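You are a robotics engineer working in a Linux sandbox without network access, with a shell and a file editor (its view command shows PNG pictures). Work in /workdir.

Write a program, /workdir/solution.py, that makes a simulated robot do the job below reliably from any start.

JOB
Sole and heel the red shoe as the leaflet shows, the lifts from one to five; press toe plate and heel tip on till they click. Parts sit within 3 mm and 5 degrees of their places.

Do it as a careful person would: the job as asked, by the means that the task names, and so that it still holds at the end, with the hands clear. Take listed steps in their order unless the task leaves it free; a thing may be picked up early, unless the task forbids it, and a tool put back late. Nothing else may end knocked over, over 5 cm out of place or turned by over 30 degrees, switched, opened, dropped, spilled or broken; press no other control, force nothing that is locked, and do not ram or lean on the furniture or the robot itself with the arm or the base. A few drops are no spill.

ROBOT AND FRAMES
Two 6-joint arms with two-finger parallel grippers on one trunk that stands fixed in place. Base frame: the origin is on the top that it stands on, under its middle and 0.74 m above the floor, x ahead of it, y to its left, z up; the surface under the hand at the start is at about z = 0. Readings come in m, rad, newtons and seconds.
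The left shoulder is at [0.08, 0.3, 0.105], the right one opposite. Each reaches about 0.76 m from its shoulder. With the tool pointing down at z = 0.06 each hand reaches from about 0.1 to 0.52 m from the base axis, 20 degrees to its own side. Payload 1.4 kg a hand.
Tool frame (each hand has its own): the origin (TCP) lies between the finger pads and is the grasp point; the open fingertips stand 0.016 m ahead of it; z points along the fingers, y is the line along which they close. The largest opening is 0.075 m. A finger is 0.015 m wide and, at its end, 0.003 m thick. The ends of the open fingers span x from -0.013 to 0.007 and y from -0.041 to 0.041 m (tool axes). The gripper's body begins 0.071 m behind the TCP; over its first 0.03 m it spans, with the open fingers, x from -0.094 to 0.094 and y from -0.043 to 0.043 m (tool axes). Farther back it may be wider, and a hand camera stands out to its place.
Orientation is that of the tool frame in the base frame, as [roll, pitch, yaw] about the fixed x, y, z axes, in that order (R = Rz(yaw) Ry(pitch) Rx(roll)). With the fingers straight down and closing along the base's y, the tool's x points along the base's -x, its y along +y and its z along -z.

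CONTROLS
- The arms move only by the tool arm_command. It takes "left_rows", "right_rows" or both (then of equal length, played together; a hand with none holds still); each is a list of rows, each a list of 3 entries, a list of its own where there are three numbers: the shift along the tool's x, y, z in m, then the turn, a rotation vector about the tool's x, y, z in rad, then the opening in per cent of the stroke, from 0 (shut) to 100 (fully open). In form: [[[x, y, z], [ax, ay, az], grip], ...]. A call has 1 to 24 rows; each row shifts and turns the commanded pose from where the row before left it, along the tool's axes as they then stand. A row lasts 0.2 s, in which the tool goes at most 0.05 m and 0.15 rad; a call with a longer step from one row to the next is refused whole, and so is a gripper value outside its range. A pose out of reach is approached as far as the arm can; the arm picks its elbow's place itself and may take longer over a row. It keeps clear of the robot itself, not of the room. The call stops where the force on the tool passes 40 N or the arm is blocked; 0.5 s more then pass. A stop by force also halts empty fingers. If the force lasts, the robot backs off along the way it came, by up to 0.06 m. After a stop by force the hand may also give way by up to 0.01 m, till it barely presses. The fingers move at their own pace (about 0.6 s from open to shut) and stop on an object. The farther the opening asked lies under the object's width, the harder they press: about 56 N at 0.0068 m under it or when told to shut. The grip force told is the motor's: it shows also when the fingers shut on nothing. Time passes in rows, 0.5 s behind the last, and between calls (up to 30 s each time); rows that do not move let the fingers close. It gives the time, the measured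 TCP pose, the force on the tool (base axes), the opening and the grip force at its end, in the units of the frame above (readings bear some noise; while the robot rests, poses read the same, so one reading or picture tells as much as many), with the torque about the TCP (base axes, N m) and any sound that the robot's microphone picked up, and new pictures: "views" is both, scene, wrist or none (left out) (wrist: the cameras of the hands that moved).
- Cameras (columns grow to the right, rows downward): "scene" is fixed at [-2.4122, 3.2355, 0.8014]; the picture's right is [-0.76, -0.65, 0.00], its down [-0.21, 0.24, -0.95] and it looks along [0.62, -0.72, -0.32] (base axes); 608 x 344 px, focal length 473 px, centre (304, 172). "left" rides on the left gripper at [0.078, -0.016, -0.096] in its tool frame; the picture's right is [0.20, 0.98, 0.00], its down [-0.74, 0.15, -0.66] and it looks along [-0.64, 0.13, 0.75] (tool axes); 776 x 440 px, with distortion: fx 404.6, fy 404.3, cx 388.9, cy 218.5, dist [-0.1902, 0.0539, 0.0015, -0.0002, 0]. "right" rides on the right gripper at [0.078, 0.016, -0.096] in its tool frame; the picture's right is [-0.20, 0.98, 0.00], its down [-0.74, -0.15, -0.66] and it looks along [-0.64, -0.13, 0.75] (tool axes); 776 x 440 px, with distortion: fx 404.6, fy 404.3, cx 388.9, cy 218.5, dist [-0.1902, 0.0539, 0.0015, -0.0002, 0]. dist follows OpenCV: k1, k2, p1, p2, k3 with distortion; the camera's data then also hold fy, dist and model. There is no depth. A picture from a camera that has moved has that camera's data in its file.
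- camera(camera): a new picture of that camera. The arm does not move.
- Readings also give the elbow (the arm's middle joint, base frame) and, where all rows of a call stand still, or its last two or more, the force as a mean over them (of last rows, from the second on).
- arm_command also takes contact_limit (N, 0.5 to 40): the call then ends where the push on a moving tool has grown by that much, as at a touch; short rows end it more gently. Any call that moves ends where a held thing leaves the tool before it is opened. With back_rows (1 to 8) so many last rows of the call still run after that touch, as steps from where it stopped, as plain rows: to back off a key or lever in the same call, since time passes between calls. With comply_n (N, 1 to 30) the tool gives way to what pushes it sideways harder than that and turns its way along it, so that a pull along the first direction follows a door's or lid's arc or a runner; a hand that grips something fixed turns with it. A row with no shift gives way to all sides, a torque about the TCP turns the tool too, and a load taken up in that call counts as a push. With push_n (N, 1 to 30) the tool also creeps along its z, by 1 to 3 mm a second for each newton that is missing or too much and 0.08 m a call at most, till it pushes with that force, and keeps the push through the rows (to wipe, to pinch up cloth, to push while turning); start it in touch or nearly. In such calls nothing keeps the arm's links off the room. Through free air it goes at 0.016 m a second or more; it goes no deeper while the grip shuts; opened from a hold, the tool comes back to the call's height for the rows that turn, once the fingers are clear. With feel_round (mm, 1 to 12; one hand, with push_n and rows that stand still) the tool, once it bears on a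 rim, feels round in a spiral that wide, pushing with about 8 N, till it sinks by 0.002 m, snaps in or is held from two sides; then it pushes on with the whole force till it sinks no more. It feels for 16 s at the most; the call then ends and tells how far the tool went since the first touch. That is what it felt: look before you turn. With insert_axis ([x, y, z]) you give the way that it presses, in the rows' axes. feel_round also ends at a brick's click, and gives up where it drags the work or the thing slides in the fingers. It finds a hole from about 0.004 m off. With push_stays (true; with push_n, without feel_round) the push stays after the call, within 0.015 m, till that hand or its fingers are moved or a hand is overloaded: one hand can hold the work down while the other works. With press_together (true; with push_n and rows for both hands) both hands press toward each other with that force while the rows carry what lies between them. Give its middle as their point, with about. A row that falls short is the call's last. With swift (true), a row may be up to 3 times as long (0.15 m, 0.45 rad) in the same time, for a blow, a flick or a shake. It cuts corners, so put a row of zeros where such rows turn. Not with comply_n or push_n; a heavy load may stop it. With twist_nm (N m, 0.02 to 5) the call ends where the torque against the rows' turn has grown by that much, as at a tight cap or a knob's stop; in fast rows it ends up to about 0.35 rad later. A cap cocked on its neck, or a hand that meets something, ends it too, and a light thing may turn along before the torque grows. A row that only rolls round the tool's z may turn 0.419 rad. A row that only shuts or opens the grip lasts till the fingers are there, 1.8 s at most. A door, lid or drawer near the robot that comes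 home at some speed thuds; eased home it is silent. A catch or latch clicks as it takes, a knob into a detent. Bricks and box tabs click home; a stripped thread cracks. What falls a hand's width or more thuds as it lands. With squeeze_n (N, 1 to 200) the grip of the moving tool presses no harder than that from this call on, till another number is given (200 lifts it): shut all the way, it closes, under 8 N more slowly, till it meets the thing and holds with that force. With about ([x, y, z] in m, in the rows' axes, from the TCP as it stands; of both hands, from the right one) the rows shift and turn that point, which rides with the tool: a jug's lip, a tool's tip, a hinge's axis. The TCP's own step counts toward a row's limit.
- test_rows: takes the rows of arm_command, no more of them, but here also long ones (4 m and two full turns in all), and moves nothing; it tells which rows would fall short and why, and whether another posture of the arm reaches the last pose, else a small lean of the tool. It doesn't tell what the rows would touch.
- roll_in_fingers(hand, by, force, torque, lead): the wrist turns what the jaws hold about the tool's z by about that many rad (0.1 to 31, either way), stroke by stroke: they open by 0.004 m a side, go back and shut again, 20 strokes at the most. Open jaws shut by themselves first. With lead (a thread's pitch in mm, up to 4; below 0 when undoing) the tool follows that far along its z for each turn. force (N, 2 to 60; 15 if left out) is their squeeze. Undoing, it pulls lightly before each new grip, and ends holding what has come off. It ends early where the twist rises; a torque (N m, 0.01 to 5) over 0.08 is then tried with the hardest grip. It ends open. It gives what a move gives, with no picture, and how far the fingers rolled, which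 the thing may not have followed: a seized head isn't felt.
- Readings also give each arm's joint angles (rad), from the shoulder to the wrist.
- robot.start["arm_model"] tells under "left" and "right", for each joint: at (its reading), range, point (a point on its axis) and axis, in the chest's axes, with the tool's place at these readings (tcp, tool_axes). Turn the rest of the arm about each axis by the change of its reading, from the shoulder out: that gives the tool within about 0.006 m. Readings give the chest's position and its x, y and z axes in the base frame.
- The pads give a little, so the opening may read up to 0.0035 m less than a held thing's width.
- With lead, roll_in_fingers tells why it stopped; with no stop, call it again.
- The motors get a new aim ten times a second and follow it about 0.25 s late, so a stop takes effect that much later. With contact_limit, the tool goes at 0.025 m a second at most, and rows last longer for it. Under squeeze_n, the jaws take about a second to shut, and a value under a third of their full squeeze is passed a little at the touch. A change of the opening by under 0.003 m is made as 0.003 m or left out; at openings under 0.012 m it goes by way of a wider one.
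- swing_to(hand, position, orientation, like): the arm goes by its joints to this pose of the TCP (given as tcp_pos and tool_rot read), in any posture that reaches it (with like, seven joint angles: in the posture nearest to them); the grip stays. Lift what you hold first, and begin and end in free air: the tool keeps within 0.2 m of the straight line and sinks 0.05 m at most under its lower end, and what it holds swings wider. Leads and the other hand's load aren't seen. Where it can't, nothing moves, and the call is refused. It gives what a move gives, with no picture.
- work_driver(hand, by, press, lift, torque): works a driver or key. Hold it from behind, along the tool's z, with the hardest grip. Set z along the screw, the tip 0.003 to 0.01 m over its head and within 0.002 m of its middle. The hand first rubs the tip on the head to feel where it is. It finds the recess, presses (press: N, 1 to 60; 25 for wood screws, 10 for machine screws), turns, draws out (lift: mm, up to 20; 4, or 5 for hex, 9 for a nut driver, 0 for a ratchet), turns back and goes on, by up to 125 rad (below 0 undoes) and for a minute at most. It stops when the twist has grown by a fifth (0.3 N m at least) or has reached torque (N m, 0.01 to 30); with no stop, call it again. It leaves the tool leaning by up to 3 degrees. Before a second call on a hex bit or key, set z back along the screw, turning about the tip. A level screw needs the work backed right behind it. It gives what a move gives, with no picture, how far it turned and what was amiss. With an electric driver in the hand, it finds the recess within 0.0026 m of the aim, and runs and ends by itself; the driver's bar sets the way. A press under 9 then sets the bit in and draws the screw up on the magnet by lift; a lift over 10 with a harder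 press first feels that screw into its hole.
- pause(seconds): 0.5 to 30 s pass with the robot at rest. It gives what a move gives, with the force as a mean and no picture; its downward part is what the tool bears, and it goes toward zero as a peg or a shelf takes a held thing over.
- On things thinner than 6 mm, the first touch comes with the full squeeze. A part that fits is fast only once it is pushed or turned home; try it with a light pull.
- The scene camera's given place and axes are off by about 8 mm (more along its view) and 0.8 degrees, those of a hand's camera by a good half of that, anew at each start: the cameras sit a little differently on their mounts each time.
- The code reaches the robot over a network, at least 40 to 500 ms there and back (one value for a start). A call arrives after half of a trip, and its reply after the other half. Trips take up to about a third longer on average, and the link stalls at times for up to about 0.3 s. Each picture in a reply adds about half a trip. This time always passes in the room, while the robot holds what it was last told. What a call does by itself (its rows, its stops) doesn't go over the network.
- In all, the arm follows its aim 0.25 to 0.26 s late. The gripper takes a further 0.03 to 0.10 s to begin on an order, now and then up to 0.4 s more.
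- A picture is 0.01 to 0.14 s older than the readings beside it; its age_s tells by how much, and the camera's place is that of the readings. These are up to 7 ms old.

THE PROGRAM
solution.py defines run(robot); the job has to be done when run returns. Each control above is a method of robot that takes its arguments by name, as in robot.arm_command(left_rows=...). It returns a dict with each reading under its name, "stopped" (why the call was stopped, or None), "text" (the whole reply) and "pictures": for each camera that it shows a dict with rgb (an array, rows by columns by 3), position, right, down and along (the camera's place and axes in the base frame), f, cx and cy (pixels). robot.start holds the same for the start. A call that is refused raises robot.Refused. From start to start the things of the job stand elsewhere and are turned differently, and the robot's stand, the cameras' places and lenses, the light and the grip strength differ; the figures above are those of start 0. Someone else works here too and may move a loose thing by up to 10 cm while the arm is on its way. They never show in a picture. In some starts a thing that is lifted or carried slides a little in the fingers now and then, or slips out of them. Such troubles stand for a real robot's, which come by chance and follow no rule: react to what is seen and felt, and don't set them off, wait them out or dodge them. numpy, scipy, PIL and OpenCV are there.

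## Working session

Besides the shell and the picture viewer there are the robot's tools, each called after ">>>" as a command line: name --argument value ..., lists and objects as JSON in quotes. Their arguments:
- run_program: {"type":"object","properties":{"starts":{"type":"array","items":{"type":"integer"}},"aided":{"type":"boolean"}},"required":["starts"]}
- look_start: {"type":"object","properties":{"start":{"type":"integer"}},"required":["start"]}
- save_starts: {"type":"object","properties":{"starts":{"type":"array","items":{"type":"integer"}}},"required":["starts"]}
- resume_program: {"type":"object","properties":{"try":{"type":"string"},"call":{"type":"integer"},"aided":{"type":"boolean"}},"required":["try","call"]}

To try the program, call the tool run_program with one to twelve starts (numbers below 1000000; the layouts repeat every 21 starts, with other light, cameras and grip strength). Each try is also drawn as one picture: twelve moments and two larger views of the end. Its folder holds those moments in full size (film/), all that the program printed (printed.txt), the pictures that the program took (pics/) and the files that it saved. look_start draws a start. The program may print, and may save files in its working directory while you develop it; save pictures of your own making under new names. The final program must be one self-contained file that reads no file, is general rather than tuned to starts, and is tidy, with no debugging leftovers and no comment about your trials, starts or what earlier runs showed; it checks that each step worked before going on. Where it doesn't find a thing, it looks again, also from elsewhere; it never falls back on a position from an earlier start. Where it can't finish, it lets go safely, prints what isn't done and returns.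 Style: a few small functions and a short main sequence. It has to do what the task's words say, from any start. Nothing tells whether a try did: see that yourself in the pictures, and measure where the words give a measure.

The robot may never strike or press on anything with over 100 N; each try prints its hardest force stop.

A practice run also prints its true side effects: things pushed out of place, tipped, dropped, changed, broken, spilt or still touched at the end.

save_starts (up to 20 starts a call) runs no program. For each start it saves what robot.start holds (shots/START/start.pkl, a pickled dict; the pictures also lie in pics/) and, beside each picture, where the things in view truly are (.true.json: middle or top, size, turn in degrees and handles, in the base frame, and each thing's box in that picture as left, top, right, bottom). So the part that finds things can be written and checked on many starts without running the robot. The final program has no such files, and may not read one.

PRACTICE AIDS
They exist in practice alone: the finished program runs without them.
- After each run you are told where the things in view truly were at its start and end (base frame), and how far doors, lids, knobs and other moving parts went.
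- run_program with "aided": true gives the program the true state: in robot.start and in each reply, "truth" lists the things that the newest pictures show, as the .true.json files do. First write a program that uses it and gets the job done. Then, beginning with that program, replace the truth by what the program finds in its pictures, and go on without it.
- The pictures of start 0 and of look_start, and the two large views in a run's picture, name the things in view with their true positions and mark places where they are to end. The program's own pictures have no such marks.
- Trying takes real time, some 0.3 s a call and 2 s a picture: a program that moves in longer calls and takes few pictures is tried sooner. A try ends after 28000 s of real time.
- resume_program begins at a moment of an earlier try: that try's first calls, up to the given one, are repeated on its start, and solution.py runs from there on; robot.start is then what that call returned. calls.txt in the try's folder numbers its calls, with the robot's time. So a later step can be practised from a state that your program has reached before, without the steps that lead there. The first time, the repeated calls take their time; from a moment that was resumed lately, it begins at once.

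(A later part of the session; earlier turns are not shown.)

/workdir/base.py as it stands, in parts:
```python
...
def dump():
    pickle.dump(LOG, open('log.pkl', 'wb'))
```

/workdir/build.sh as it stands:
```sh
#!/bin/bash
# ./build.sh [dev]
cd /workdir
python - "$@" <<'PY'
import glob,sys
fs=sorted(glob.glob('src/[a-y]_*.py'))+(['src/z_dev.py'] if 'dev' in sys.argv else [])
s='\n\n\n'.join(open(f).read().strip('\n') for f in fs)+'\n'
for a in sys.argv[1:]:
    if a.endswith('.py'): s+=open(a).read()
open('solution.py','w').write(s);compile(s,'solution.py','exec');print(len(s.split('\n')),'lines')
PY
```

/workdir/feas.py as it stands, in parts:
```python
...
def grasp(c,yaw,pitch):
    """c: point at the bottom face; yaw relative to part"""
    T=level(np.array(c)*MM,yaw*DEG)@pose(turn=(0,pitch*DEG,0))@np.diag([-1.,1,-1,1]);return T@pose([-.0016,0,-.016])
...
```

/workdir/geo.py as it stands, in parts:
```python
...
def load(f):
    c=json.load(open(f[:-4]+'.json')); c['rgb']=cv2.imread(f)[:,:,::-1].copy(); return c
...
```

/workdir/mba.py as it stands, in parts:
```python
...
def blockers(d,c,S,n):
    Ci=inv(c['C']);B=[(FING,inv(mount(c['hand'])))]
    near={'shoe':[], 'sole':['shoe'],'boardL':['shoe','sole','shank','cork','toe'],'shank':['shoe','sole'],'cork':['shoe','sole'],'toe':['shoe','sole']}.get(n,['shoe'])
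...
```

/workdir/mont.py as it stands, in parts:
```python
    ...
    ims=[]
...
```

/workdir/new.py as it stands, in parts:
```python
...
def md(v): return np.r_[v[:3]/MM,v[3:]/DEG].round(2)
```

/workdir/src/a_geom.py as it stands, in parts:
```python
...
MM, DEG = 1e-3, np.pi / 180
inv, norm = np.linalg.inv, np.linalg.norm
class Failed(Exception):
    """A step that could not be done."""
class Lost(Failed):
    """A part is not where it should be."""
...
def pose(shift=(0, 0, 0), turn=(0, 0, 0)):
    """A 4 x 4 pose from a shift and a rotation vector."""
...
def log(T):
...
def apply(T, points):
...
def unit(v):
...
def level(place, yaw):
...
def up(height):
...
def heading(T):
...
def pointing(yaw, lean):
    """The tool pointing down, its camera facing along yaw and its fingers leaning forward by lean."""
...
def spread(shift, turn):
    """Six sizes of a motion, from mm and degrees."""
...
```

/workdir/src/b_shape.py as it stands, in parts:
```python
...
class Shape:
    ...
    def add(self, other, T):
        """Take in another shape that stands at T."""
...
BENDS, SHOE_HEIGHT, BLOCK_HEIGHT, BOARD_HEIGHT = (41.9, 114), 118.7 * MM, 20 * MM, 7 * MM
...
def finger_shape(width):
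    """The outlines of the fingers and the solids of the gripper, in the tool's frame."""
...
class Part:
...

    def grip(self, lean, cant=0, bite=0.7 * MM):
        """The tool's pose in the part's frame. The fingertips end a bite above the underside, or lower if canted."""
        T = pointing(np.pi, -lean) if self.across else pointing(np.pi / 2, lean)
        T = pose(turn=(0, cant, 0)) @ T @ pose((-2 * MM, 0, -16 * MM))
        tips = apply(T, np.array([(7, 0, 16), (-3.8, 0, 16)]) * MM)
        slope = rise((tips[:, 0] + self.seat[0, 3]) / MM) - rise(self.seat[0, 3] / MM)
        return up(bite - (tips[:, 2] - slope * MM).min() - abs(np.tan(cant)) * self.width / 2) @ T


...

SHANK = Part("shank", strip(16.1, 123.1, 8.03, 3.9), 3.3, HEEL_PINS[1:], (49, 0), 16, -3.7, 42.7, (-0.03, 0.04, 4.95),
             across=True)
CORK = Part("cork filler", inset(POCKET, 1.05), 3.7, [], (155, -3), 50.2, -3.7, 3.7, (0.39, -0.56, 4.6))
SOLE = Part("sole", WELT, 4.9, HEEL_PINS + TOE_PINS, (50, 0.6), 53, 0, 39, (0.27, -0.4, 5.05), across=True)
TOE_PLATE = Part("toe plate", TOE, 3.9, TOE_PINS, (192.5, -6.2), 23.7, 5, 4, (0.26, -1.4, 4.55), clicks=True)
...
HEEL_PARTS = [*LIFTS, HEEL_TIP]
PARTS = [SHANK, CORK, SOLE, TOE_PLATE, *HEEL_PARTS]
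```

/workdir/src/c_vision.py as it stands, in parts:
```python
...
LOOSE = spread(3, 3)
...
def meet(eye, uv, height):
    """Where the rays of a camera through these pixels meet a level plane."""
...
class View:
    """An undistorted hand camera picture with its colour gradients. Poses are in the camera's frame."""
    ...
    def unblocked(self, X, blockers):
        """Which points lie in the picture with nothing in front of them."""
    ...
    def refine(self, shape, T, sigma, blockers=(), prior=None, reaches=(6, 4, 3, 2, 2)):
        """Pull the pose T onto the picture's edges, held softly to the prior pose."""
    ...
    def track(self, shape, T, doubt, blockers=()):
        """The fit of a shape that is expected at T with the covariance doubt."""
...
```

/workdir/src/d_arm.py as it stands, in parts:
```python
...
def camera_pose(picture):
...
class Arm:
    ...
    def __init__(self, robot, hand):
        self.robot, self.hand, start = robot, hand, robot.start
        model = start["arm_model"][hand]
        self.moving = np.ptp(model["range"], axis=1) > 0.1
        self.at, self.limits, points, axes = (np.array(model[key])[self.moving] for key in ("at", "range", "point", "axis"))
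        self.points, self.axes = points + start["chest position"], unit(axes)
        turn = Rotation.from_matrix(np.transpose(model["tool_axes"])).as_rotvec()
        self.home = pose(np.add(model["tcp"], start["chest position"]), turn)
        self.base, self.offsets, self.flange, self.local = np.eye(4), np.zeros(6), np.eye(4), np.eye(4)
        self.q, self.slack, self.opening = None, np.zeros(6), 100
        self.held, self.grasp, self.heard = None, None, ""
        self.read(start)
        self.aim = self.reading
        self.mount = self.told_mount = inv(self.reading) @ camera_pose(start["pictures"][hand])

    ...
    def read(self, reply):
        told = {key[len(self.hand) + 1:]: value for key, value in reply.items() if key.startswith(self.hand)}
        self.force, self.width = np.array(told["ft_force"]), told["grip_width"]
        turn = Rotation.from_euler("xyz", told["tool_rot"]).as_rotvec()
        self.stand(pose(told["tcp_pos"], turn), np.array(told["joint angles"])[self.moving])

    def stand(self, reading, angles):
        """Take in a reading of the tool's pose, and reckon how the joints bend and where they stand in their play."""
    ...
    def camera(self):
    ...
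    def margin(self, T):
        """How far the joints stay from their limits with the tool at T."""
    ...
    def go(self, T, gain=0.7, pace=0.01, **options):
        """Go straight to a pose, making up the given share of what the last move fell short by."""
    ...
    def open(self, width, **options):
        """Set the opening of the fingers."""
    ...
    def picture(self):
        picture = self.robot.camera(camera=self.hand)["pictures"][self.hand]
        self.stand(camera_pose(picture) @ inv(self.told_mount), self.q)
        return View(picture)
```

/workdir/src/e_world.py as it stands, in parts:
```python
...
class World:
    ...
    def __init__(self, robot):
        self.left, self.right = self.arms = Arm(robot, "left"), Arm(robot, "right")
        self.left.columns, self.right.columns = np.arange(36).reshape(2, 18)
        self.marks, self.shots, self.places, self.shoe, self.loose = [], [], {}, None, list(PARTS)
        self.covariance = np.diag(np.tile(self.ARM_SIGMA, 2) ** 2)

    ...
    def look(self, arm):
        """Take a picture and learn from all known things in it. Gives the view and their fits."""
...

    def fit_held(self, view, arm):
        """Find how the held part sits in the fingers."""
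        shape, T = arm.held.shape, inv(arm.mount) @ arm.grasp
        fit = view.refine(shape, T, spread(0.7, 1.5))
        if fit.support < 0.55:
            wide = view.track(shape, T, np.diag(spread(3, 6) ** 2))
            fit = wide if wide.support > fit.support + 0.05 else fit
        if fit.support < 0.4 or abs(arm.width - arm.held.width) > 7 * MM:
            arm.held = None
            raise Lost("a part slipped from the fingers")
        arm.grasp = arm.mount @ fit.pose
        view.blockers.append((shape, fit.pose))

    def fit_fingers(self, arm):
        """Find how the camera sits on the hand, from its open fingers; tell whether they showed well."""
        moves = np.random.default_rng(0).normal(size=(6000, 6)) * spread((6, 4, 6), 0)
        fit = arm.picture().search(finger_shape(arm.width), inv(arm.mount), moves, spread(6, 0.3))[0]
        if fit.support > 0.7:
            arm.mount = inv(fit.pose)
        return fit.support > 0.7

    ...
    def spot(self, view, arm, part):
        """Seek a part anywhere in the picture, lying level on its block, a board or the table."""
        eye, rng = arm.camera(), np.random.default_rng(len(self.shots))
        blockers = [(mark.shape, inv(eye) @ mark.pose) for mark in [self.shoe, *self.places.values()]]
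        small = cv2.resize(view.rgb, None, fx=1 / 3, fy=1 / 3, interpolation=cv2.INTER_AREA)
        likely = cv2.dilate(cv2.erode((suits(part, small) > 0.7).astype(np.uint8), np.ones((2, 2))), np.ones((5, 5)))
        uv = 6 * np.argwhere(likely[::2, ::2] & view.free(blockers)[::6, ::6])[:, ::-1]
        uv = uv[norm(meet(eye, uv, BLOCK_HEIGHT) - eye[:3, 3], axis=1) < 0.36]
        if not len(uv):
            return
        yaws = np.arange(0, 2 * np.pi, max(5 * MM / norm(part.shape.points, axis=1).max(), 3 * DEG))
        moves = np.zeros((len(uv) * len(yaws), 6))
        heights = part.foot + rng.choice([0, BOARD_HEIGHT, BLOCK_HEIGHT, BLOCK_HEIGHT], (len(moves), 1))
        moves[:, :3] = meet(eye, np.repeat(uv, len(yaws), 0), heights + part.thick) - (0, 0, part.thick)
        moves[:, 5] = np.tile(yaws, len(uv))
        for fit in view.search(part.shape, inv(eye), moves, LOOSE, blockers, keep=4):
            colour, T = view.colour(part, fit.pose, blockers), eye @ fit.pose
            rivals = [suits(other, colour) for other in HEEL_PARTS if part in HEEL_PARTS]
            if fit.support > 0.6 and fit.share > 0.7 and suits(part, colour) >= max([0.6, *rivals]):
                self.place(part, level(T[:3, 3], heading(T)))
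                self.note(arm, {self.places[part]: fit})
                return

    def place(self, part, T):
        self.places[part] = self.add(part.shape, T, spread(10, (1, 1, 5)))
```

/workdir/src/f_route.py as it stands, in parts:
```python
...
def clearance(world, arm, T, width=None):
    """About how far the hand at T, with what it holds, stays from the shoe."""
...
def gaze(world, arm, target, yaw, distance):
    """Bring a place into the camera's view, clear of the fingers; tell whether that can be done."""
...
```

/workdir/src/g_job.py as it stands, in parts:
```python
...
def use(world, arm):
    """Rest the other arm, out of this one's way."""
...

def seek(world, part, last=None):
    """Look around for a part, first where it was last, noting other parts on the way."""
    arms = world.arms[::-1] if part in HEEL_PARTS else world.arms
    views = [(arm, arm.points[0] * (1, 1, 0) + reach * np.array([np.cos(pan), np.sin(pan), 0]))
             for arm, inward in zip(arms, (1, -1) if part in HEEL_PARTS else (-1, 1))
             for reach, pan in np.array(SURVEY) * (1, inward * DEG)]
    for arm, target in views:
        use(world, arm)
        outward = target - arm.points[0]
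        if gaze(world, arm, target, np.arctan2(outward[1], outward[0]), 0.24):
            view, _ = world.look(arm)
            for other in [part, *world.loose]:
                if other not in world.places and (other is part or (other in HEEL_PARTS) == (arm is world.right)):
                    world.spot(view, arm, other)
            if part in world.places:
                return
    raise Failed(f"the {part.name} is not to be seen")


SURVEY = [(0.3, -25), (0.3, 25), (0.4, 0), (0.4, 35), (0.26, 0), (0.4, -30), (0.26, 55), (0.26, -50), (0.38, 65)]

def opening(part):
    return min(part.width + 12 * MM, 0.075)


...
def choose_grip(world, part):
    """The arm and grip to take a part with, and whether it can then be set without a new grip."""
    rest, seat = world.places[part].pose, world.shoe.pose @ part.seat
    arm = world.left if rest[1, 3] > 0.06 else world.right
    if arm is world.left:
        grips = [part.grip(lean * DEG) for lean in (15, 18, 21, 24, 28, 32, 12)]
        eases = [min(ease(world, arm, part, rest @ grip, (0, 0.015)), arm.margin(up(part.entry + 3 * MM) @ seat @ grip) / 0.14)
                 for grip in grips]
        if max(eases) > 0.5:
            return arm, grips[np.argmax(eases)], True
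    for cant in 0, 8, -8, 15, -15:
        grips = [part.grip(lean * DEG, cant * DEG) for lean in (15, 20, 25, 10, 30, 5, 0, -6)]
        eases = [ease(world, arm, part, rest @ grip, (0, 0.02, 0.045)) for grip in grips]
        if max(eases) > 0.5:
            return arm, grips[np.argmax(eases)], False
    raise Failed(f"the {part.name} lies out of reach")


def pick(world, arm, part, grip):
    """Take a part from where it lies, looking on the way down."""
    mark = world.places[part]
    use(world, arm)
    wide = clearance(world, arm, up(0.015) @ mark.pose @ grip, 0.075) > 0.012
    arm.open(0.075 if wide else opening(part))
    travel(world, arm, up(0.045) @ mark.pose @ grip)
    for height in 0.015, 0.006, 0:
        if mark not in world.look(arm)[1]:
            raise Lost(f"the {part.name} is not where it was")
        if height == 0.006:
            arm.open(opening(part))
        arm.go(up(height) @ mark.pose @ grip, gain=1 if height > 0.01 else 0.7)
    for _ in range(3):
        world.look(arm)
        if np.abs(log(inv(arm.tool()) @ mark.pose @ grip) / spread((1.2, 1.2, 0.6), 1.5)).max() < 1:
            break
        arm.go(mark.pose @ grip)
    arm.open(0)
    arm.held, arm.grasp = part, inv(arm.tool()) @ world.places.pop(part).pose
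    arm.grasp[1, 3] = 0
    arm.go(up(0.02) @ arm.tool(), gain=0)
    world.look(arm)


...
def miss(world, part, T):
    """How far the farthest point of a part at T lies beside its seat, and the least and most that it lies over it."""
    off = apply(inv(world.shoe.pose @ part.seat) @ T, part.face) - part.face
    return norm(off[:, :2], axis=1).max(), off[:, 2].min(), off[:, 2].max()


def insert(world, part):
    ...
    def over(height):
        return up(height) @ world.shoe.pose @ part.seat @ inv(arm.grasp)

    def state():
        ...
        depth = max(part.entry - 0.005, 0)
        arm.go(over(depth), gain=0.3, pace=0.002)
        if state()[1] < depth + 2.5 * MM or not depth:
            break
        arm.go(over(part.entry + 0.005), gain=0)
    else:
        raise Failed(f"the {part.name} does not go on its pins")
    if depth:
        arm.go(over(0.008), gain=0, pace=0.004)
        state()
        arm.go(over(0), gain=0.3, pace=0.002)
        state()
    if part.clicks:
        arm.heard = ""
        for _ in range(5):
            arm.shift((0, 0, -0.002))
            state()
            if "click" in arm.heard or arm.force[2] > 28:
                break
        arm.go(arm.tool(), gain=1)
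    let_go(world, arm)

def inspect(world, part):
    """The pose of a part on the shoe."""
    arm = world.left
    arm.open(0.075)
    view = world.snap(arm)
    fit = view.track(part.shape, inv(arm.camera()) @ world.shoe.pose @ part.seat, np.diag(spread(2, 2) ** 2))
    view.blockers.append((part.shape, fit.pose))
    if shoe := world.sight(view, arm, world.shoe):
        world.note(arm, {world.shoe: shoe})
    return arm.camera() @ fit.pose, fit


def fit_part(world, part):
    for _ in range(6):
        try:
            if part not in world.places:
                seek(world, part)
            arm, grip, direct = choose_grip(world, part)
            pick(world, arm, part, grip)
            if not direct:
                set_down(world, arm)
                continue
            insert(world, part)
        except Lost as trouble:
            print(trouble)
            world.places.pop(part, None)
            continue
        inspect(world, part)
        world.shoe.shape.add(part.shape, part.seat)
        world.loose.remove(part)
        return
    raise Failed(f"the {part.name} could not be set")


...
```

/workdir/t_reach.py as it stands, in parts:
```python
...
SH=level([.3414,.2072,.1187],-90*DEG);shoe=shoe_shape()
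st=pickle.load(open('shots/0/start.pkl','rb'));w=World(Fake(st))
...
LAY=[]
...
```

```bash
cd /workdir; cat > t_read.py <<'E'
from new import *
for run in sys.argv[1:]:
    L=pickle.load(open(f'runs/{run}/log.pkl','rb'));st=L[0][2]
    def tcp(r,h): return pose(r[h+'_tcp_pos'],Rotation.from_euler('xyz',r[h+'_tool_rot']).as_rotvec())
    M={h:inv(tcp(st,h))@camera_pose(st['pictures'][h]) for h in ('left','right')}
    last=st
    for i,(n,kw,r) in enumerate(L[1:],1):
        if n=='camera':
            h=kw['camera'];d=log(inv(tcp(last,h))@camera_pose(r['pictures'][h])@inv(M[h]))
            print(i,h[0],md(d),'w',last[h+'_grip_width'],np.round(last[h+'_joint angles'],2), r['pictures'][h].get('age_s'))
        else: last=r
E
python t_read.py 009_start0
```

```text
2 l [-0.34 -0.23  0.25  0.01 -0.    0.  ] w 0.075 [ 0.   -0.32  0.    1.71  1.43  1.57  0.01] 0.036
4 r [ 0.05 -0.04  0.21 -0.01  0.02  0.01] w 0.075 [ 0.   -0.32  0.    1.71  1.44  1.57  0.01] 0.045
6 l [ 0.24 -0.42  0.22  0.02 -0.07  0.04] w 0.075 [ 0.4  -0.32  0.    1.72  1.43  1.57  0.4 ] 0.043
8 l [ 0.   -0.16  0.31  0.02  0.02  0.09] w 0.075 [0.55 0.02 0.   1.46 1.45 1.68 0.6 ] 0.017
10 l [-0.02  0.16  0.3   0.03 -0.09  0.04] w 0.075 [0.71 0.18 0.   1.3  1.42 1.62 0.25] 0.042
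12 l [ 0.65  0.52  0.03  0.08  0.01 -0.  ] w 0.075 [ 0.38 -0.05  0.    1.52  1.44  1.37 -0.77] 0.025
14 l [ 0.11 -0.07  0.59 -0.02  0.07  0.01] w 0.075 [0.9  0.32 0.   1.04 1.42 1.94 0.89] 0.024
16 l [-0.02 -0.47  0.35 -0.   -0.04 -0.01] w 0.075 [0.34 0.02 0.   1.52 1.32 1.66 0.39] 0.027
18 l [-0.73 -1.25  0.1  -0.06 -0.09  0.05] w 0.075 [0.14 0.02 0.   1.64 1.42 1.26 1.77] 0.04
21 r [ 0.   -0.09  0.3  -0.05 -0.1   0.14] w 0.075 [0.96 0.42 0.   0.91 1.45 1.6  0.08] 0.019
23 r [ 0.22  0.13  0.17  0.02 -0.05  0.1 ] w 0.075 [1.12 0.45 0.   0.95 1.33 1.89 0.75] 0.044
25 r [ 0.56 -0.19  0.19 -0.18 -0.11  0.13] w 0.075 [ 0.86  0.42  0.    0.96  1.38  1.41 -0.46] 0.014
28 l [-0.26 -0.76  0.12 -0.03  0.03  0.06] w 0.075 [-0.4   0.12  0.    1.76  1.24  1.57  0.08] 0.021
31 l [-0.04 -1.2   0.63 -0.06 -0.04  0.09] w 0.075 [-1.1   0.14  0.    1.92  1.28  1.38  0.79] 0.05
33 l [-0.15 -0.7  -0.13 -0.05 -0.13 -0.02] w 0.075 [-1.1   0.2   0.    2.    1.17  1.37  0.78] 0.044
36 l [ 0.14 -0.81 -0.23 -0.09 -0.12 -0.05] w 0.0282 [-1.1   0.2   0.    2.02  1.13  1.37  0.78] 0.05
38 l [-0.1  -0.89 -0.2  -0.08 -0.03  0.02] w 0.0282 [-1.1   0.21  0.    2.03  1.11  1.37  0.78] 0.031
40 l [-0.28 -0.73  0.17 -0.06 -0.16  0.02] w 0.0282 [-1.1   0.21  0.    2.04  1.1   1.38  0.78] 0.035
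42 l [-0.29 -0.71  0.16 -0.05 -0.17 -0.01] w 0.0282 [-1.1   0.21  0.    2.04  1.1   1.38  0.78] 0.046
46 l [-0.17 -0.9  -0.22  0.04 -0.14  0.04] w 0.0149 [-1.1   0.17  0.    2.    1.17  1.39  0.79] 0.039
48 l [-0.18 -1.12  0.21 -0.08 -0.14  0.01] w 0.0149 [0.17 0.02 0.   1.6  1.44 1.3  1.79] 0.028
50 l [-0.17 -0.91  0.1   0.   -0.09  0.  ] w 0.0149 [0.17 0.01 0.   1.65 1.39 1.3  1.8 ] 0.036
52 l [-0.45 -0.67 -0.13 -0.09 -0.1   0.06] w 0.0149 [0.17 0.01 0.   1.68 1.36 1.3  1.8 ] 0.034
54 l [-0.15 -0.83  0.03 -0.08 -0.11  0.14] w 0.0149 [0.17 0.01 0.   1.7  1.35 1.29 1.8 ] 0.035
56 l [-0.19 -0.81 -0.07 -0.01 -0.07  0.02] w 0.0149 [0.17 0.   0.   1.68 1.37 1.3  1.8 ] 0.049
58 l [-0.3  -0.69  0.21  0.05 -0.26  0.01] w 0.0149 [0.17 0.   0.   1.69 1.36 1.31 1.81] 0.02
60 l [-0.12 -0.94 -0.1  -0.14 -0.04  0.02] w 0.0149 [0.17 0.   0.   1.72 1.33 1.31 1.8 ] 0.028
62 l [-0.34 -1.04  0.02 -0.1  -0.06  0.07] w 0.0149 [ 0.18 -0.    0.    1.84  1.21  1.31  1.81] 0.05
64 l [-0.14 -0.98  0.09 -0.1  -0.   -0.02] w 0.0149 [ 0.16 -0.02  0.    1.87  1.18  1.28  1.79] 0.045
68 l [-0.64 -0.95  0.05 -0.11 -0.11  0.03] w 0.0747 [ 0.16 -0.02  0.    1.8   1.25  1.28  1.8 ] 0.037
70 l [-0.48 -0.83  0.54 -0.04  0.07  0.12] w 0.0747 [-0.38  0.1   0.    1.77  1.24  1.58  0.12] 0.03
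72 l [-0.3   0.13  0.49 -0.02 -0.06  0.04] w 0.0747 [0.04 0.5  0.   1.23 1.38 1.59 0.09] 0.047
```

```bash
cd /workdir; cat > t_surv.py <<'E'
from t_reach import *
from types import SimpleNamespace as NS
import f_dummy if False else None
E
cat > t_surv.py <<'E'
from new import *
exec(open('t_reach.py').read().split('def hand_points')[0].split('\n',1)[1])
from types import SimpleNamespace as NS
w.shoe=NS(shape=shoe,pose=SH)
V={a.hand:View(st['pictures'][a.hand]) for a in w.arms}
def gaze_pose(arm,target,yaw,distance):
    sight = apply(arm.mount, distance * unit(np.array([0, -0.17, 1])))
    for lean in np.arange(0, 36, 4) * DEG:
        T = pose(target) @ pointing(yaw, lean) @ pose(-sight)
        if arm.margin(T) > 0.08 and clearance(w, arm, T) > 0.025 and T[2, 3] > 0.085: return T,lean
    return None,None
for p in PARTS:
    a=w.arms[p in HEEL_PARTS];P=np.array([L[p][:2,3] for L in LAY])-a.points[0][:2]
    print(p.name,'r',np.round(np.percentile(norm(P,axis=1),[0,50,100]),2),'pan',np.round(np.percentile(np.arctan2(P[:,1],P[:,0])/DEG,[0,50,100])))
res={}
for a in w.arms:
    v=V[a.hand];v.blockers=[(finger_shape(.075),inv(a.mount))]
    items=[(i,p) for i in range(20) for p in PARTS if (p in HEEL_PARTS)==(a is w.right)]
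    for reach,pan,dist in product((.14,.18,.22,.26,.3,.34,.38,.42),range(-30,91,15),(.24,.28)):
        t=a.points[0]*(1,1,0)+reach*np.array([np.cos(pan*DEG),np.sin(pan*DEG),0])
        T,lean=gaze_pose(a,t,pan*DEG,dist)
        if T is None: continue
        eye=T@a.mount;ok=[]
        for i,p in items:
            X=apply(inv(eye)@LAY[i][p],p.face[::2])
            ok.append(v.unblocked(X,[(shoe,inv(eye)@SH)]).mean()>.9 and norm(LAY[i][p][:3,3]-eye[:3,3])<.34)
        res[a.hand,reach,pan,dist]=(np.array(ok),lean/DEG,T[2,3])
    left=np.ones(len(items),bool)
    while True:
        k=max([k for k in res if k[0]==a.hand],key=lambda k:(res[k][0]&left).sum()+.01*res[k][0].sum())
        if not (res[k][0]&left).any(): break
        left&=~res[k][0];print(k,res[k][0].sum(),'lean',res[k][1],'z',res[k][2].round(3),'left',left.sum(),'of',len(items))
    print([(i,p.name) for (i,p),l in zip(items,left) if l])
pickle.dump(res,open('tmp/surv.pkl','wb'))
E
OMP_NUM_THREADS=1 python t_surv.py
```

```text
shank r [0.21 0.27 0.33] pan [31. 37. 48.]
cork filler r [0.16 0.21 0.28] pan [-2. 11. 26.]
sole r [0.29 0.35 0.41] pan [16. 23. 30.]
toe plate r [0.16 0.21 0.28] pan [-20.  -5.   8.]
lift 1 r [0.2  0.31 0.41] pan [16. 24. 49.]
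lift 2 r [0.22 0.29 0.41] pan [33. 48. 77.]
lift 3 r [0.32 0.42 0.53] pan [19. 31. 50.]
lift 4 r [0.13 0.24 0.34] pan [16. 31. 67.]
lift 5 r [0.26 0.35 0.46] pan [27. 38. 61.]
heel tip r [0.27 0.39 0.48] pan [10. 19. 37.]
('left', 0.26, 0, 0.28) 49 lean 0.0 z 0.143 left 31 of 80
('left', 0.34, 0, 0.28) 31 lean 24.0 z 0.105 left 18 of 80
('left', 0.22, 0, 0.28) 46 lean 0.0 z 0.143 left 11 of 80
('left', 0.34, 30, 0.28) 16 lean 0.0 z 0.143 left 5 of 80
('left', 0.38, 30, 0.28) 8 lean 0.0 z 0.143 left 2 of 80
('left', 0.3, 15, 0.28) 33 lean 0.0 z 0.143 left 0 of 80
[]
('right', 0.3, 30, 0.28) 54 lean 0.0 z 0.143 left 66 of 120
('right', 0.3, 15, 0.28) 49 lean 0.0 z 0.143 left 38 of 120
('right', 0.18, 30, 0.28) 30 lean 8.0 z 0.133 left 20 of 120
('right', 0.34, 30, 0.24) 47 lean 0.0 z 0.109 left 11 of 120
('right', 0.38, 15, 0.28) 43 lean 0.0 z 0.143 left 5 of 120
('right', 0.26, 60, 0.28) 39 lean 0.0 z 0.143 left 2 of 120
('right', 0.42, 0, 0.24) 14 lean 0.0 z 0.109 left 0 of 120
[]
```

```bash
cd /workdir; python - <<'E'
import re
def sub(f,a,b):
    s=open(f).read(); assert s.count(a)==1,(f,a,s.count(a)); open(f,'w').write(s.replace(a,b))
f='src/d_arm.py'
sub(f,'''        self.held, self.grasp, self.heard = None, None, ""
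''','''        self.held, self.grasp, self.anchor, self.heard, self.bias = None, None, None, "", np.eye(4)
''')
sub(f,'''        self.stand(pose(told["tcp_pos"], turn), np.array(told["joint angles"])[self.moving])''',
'''        self.told = pose(told["tcp_pos"], turn)
        self.stand(self.told @ self.bias, np.array(told["joint angles"])[self.moving])''')
sub(f,'''        self.stand(camera_pose(picture) @ inv(self.told_mount), self.q)
''','''        self.stand(camera_pose(picture) @ inv(self.told_mount), self.q)
        self.bias = inv(self.told) @ self.reading
''')
f='src/b_shape.py'
sub(f,'bite=0.7 * MM','bite=1.4 * MM')
sub(f,'(49, 0), 16','(58, 0), 16')
sub(f,'(50, 0.6), 53,','(58, 0.9), 53.4,')
f='src/e_world.py'
s=open(f).read()
a=s.index('    def fit_held');b=s.index('    def fit_fingers')
s=s[:a]+'''    def fit_held(self, view, arm):
        """Find how the held part sits in the fingers: as it was taken, unless it has plainly slid."""
        shape, T = arm.held.shape, inv(arm.mount) @ arm.anchor
        fit = view.refine(shape, T, spread(0.35, (0.4, 0.4, 1)))
        other = view.refine(shape, T, LOOSE)
        if other.support < 0.6:
            other = max(other, view.track(shape, T, np.diag(spread(3, 6) ** 2)), key=lambda fit: fit.support)
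        if other.support > fit.support + 0.06:
            fit, arm.anchor = other, arm.mount @ other.pose
        if fit.support < 0.4 or abs(arm.width - arm.held.width) > 7 * MM:
            arm.held = None
            raise Lost("a part slipped from the fingers")
        arm.grasp = arm.mount @ fit.pose
        view.blockers.append((shape, fit.pose))

'''+s[b:]
s=s.replace('spread(10, (1, 1, 5))','spread(10, (0.4, 0.4, 5))')
s=s.replace('''        uv = uv[norm(meet(eye, uv, BLOCK_HEIGHT) - eye[:3, 3], axis=1) < 0.36]
''','''        spots = meet(eye, uv, BLOCK_HEIGHT)
        uv = uv[(norm(spots - eye[:3, 3], axis=1) < 0.36) & (norm(spots - arm.points[0], axis=1) < 0.57)]
''')
open(f,'w').write(s)

f='src/g_job.py'
s=open(f).read()
a=s.index('def seek');b=s.index('def opening')
s=s[:a]+'''SURVEY = [(0.26, 0), (0.31, 20), (0.19, 25), (0.37, 28), (0.27, 55), (0.41, 8), (0.18, -10), (0.38, 55), (0.3, -28),
          (0.17, 65), (0.3, 85), (0.2, -50)]


def confirm(world, arm, part):
    """Look at a spotted part from another side, where a mere drawing of it does not pass."""
    mark = world.places[part]
    outward = mark.pose[:3, 3] - arm.points[0]
    for turn in 20, -20, 0:
        if gaze(world, arm, mark.pose[:3, 3], np.arctan2(outward[1], outward[0]) + turn * DEG, 0.22):
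            fit = world.look(arm)[1].get(mark)
            if fit and fit.support > 0.6 and fit.share > 0.5:
                return True
    del world.places[part]
    return False


def seek(world, part):
    """Look around for a part, noting other parts on the way."""
    for arm in 2 * (world.arms[::-1] if part in HEEL_PARTS else world.arms):
        use(world, arm)
        for reach, pan in np.array(SURVEY) * (1, DEG):
            if not gaze(world, arm, arm.points[0] * (1, 1, 0) + reach * np.array([np.cos(pan), np.sin(pan), 0]), pan, 0.27):
                continue
            view, _ = world.look(arm)
            for other in world.loose:
                if other not in world.places and (other is part or (other in HEEL_PARTS) == (arm is world.right)):
                    world.spot(view, arm, other)
            if part in world.places and confirm(world, arm, part):
                return
    raise Failed(f"the {part.name} is not to be seen")


'''+s[b:]
s=s.replace('''    arm.grasp[1, 3] = 0
''','''    arm.grasp[1, 3] = 0
    arm.anchor = arm.grasp
''')
s=s.replace('''            if part not in world.places:
                seek(world, part)
''','''            if not (part in world.places and confirm(world, world.nearer(part), part)):
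                seek(world, part)
''')
s=s.replace('''    arm = world.left if rest[1, 3] > 0.06 else world.right
''','''    arm = world.nearer(part)
''')
s=s.replace('''    outward = mark.pose[:3, 3] - arm.points[0]
    for turn''','''    outward = mark.pose[:3, 3] - arm.points[0]
    use(world, arm)
    for turn''')
s=s.replace('''        arm.go(over(0.008), gain=0, pace=0.004)
        state()
        arm.go(over(0), gain=0.3, pace=0.002)
        state()
''','''        arm.go(over(0.008), gain=0, pace=0.004, contact_limit=8)
        state()
        arm.go(over(0), gain=0.3, pace=0.002, contact_limit=5)
        state()
''')
s=s.replace("world.shoe.pose @ part.seat) @ T, part.face)","world.seat(part)) @ T, part.face)")
s=s.replace("up(height) @ world.shoe.pose @ part.seat @ inv(arm.grasp)","up(height) @ world.seat(part) @ inv(arm.grasp)")
s=s.replace("inv(arm.camera()) @ world.shoe.pose @ part.seat, np.diag","inv(arm.camera()) @ world.seat(part), np.diag")
s=s.replace('''        inspect(world, part)
        world.shoe.shape.add(part.shape, part.seat)
        world.loose.remove(part)
''','''        world.join(part, inspect(world, part)[0])
''')
open(f,'w').write(s)
open('src/e_world.py','a').write('''
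    def nearer(self, part):
        return self.left if self.places[part].pose[1, 3] > 0.06 else self.right

    def seat(self, part):
        """Where a part belongs. The toe plate goes by the sole, which has some play on its pins."""
        sole = self.set[SOLE] @ inv(SOLE.seat) if part is TOE_PLATE else np.eye(4)
        return self.shoe.pose @ sole @ part.seat

    def join(self, part, T):
        """From now on the part, seen at T, belongs to the shoe."""
        T = inv(self.shoe.pose) @ T
        self.set[part] = level((*T[:2, 3], part.seat[2, 3]), heading(T))
        self.shoe.shape.add(part.shape, self.set[part])
        self.loose.remove(part)
''')
sub('src/e_world.py','''        self.covariance = np.diag(np.tile''','''        self.set = {}
        self.covariance = np.diag(np.tile''')
E
./build.sh dev
```

```text
1224 lines
```

>>> run_program --starts '[0]' --aided true

```text
start 0: the program ran to its end; ended at 943 s after 587 calls; force stops 0; side effects: none; picture: runs/011_start0/film.png
truly, at the start (base frame, m): leather sole middle [0.345, 0.419, 0.04], turned -74.0 degrees; heel lift middle [0.423, -0.196, 0.023], turned -99.0 degrees; heel lift middle [0.352, -0.093, 0.023], turned -99.0 degrees; heel lift middle [0.52, -0.119, 0.023], turned -99.0 degrees; heel lift middle [0.338, -0.185, 0.023], turned -99.0 degrees; heel lift middle [0.436, -0.107, 0.023], turned -99.0 degrees; rubber heel tip middle [0.506, -0.212, 0.023], turned -99.0 degrees; leaflet middle [0.577, 0.304, 0.133], turned -87.0 degrees; parts board middle [0.289, 0.402, 0.027], turned -74.0 degrees; parts board middle [0.429, -0.155, 0.01], turned -99.0 degrees
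truly, at the end (base frame, m): leather sole middle [0.339, 0.115, 0.139], turned -90.0 degrees; heel lift middle [0.341, 0.199, 0.127], turned -90.0 degrees; heel lift middle [0.341, 0.199, 0.133], turned -89.0 degrees; heel lift middle [0.341, 0.198, 0.139], turned -90.0 degrees; heel lift middle [0.341, 0.197, 0.145], turned -89.0 degrees; heel lift middle [0.341, 0.197, 0.151], turned -89.0 degrees; rubber heel tip middle [0.346, 0.197, 0.16], turned -85.0 degrees; parts board middle [0.289, 0.402, 0.027], turned -74.0 degrees; parts board middle [0.429, -0.155, 0.01], turned -99.0 degrees; leaflet middle [0.577, 0.304, 0.133], turned -87.0 degrees
lt:0.85/1.4 loc [-0.2  0.3  0.1] F [ 0.6 -0.1  4. ] 
[558 905s]   held 0.73/1.0 moved [ 1.2  1.9 -1.3  1.3 -1.4 -2.5] w 0.048
[558 905s]   look l  loc [-0.2  0.3  0.1] F [ 0.4 -0.5 -2.1] 
[558 905s] insert heel tip
[560 910s]   look l shoe:0.56/0.3 loc [ 0.1 -0.3 -0.1] F [-3.8  0.8 -3.4]  seat [ 2.1 -2.5 24.5  0.2 -0.4 -0.2] T[ 1.3 -5.4 25.2] yaw 2 tilt 1
[562 912s]   held 0.70/1.2 moved [-0.1 -3.9  3.3 -2.4  1.3  1.8] w 0.0533
[562 912s]   look l shoe:0.57/0.3 loc [ 0.3 -0.1 -0. ] F [ 4.2 -1.5  2.7]  seat [-2.6 -3.2 15.  -2.6  1.6  1.9] T[-2.7 -1.4 11.2] yaw 3 tilt 2
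[564 914s]   held 0.55/1.2 moved [-0.2 -0.  -0.   0.1 -0.1 -0.3] w 0.0536
[564 914s]   look l shoe:0.51/0.3 loc [-0.1 -0.2 -0.4] F [ 1.8 -1.9  6.7]  seat [-1.8 -0.5  7.7 -0.1  0.3 -0.3] T[-1.7  1.6  4.2] yaw 1 tilt 2
[566 916s]   held 0.63/1.2 moved [ 0.3 -0.8  0.5  0.4 -1.2 -2.5] w 0.0536
[566 916s]   look l shoe:0.49/0.3 loc [-0.1 -0.2 -0.4] F [0.  0.6 5.6]  seat [-1.2 -1.1  8.   0.5 -1.  -2.8] T[-1.7  1.6  4.2] yaw 1 tilt 2
[568 918s]   held 0.59/1.2 moved [-0.  -0.  -0.   0.1 -0.1 -0.2] w 0.0536
[568 918s]   look l shoe:0.52/0.3 loc [-0.1  0.3 -0.5] F [-5.   2.3  7.2]  seat [-0.6 -1.6  8.1 -0.2 -0.4 -0.8] T[-1.7  0.6  4.2] yaw 3 tilt 1
[570 920s]   look l shoe:0.53/0.3 loc [-0.3  0.4 -0.9] F [-2.   2.2 15.2]  seat [-0.4 -1.5  7.9 -0.2 -0.  -0.5] T[-1.7  0.6  4.2] yaw 4 tilt 2
[572 922s]   held 0.58/1.2 moved [-0.1 -0.  -0.   0.1 -0.  -0. ] w 0.0536
[572 922s]   look l shoe:0.52/0.3 loc [-0.3  0.2 -0.7] F [-1.9  2.5 17.9]  seat [-0.2 -1.4  8.   0.3 -0.2  0. ] T[-1.7  1.6  4.2] yaw 4 tilt 2
[574 924s]   held 0.59/1.2 moved [-0.   0.  -0.  -0.   0.  -0.1] w 0.0536
[574 924s]   look l shoe:0.52/0.3 loc [-0.3  0.2 -0.9] F [-3.9  2.8 18.7]  seat [ 0.1 -0.8  7.6  0.2 -0.2 -0.1] T[-1.7  1.6  4.2] yaw 4 tilt 2
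[576 927s]   held 0.62/1.2 moved [-0.   0.8 -0.6 -1.9 -0.7  0. ] w 0.0533
[576 927s]   look l  loc [-0.3  0.2 -0.9] F [-4.8  2.2 24.6]  seat [ 0.6  0.6  2.5 -1.8 -0.5 -0. ] T[-0.7  2.6  4.2] yaw 4 tilt 2
[578 929s]   look l  loc [-0.3  0.2 -0.9] F [-4.6  2.  26.4]  seat [ 0.5  0.5  1.1 -2.  -0.5  0.2] T[-0.7  2.6  4.2] yaw 4 tilt 2
[580 931s]   held 0.57/1.1 moved [-0.   0.  -0.  -0.1  0.   0.1] w 0.0533
[580 931s]   look l  loc [-0.3  0.2 -0.9] F [-4.3  1.1 30.1]  seat [-0.1  0.9  0.2 -1.9 -0.4  0.3] T[-0.7  3.6  4.2] yaw 4 tilt 2
[581 933s] let_go left
[583 936s] inspect heel tip
[585 937s]   inspected heel tip 0.49/1.3 [-0.1 -0.   5.5 -0.7  1.8  2.6] [-0.7  4.6  3.2] yaw 5 tilt 11
cpu 74
```

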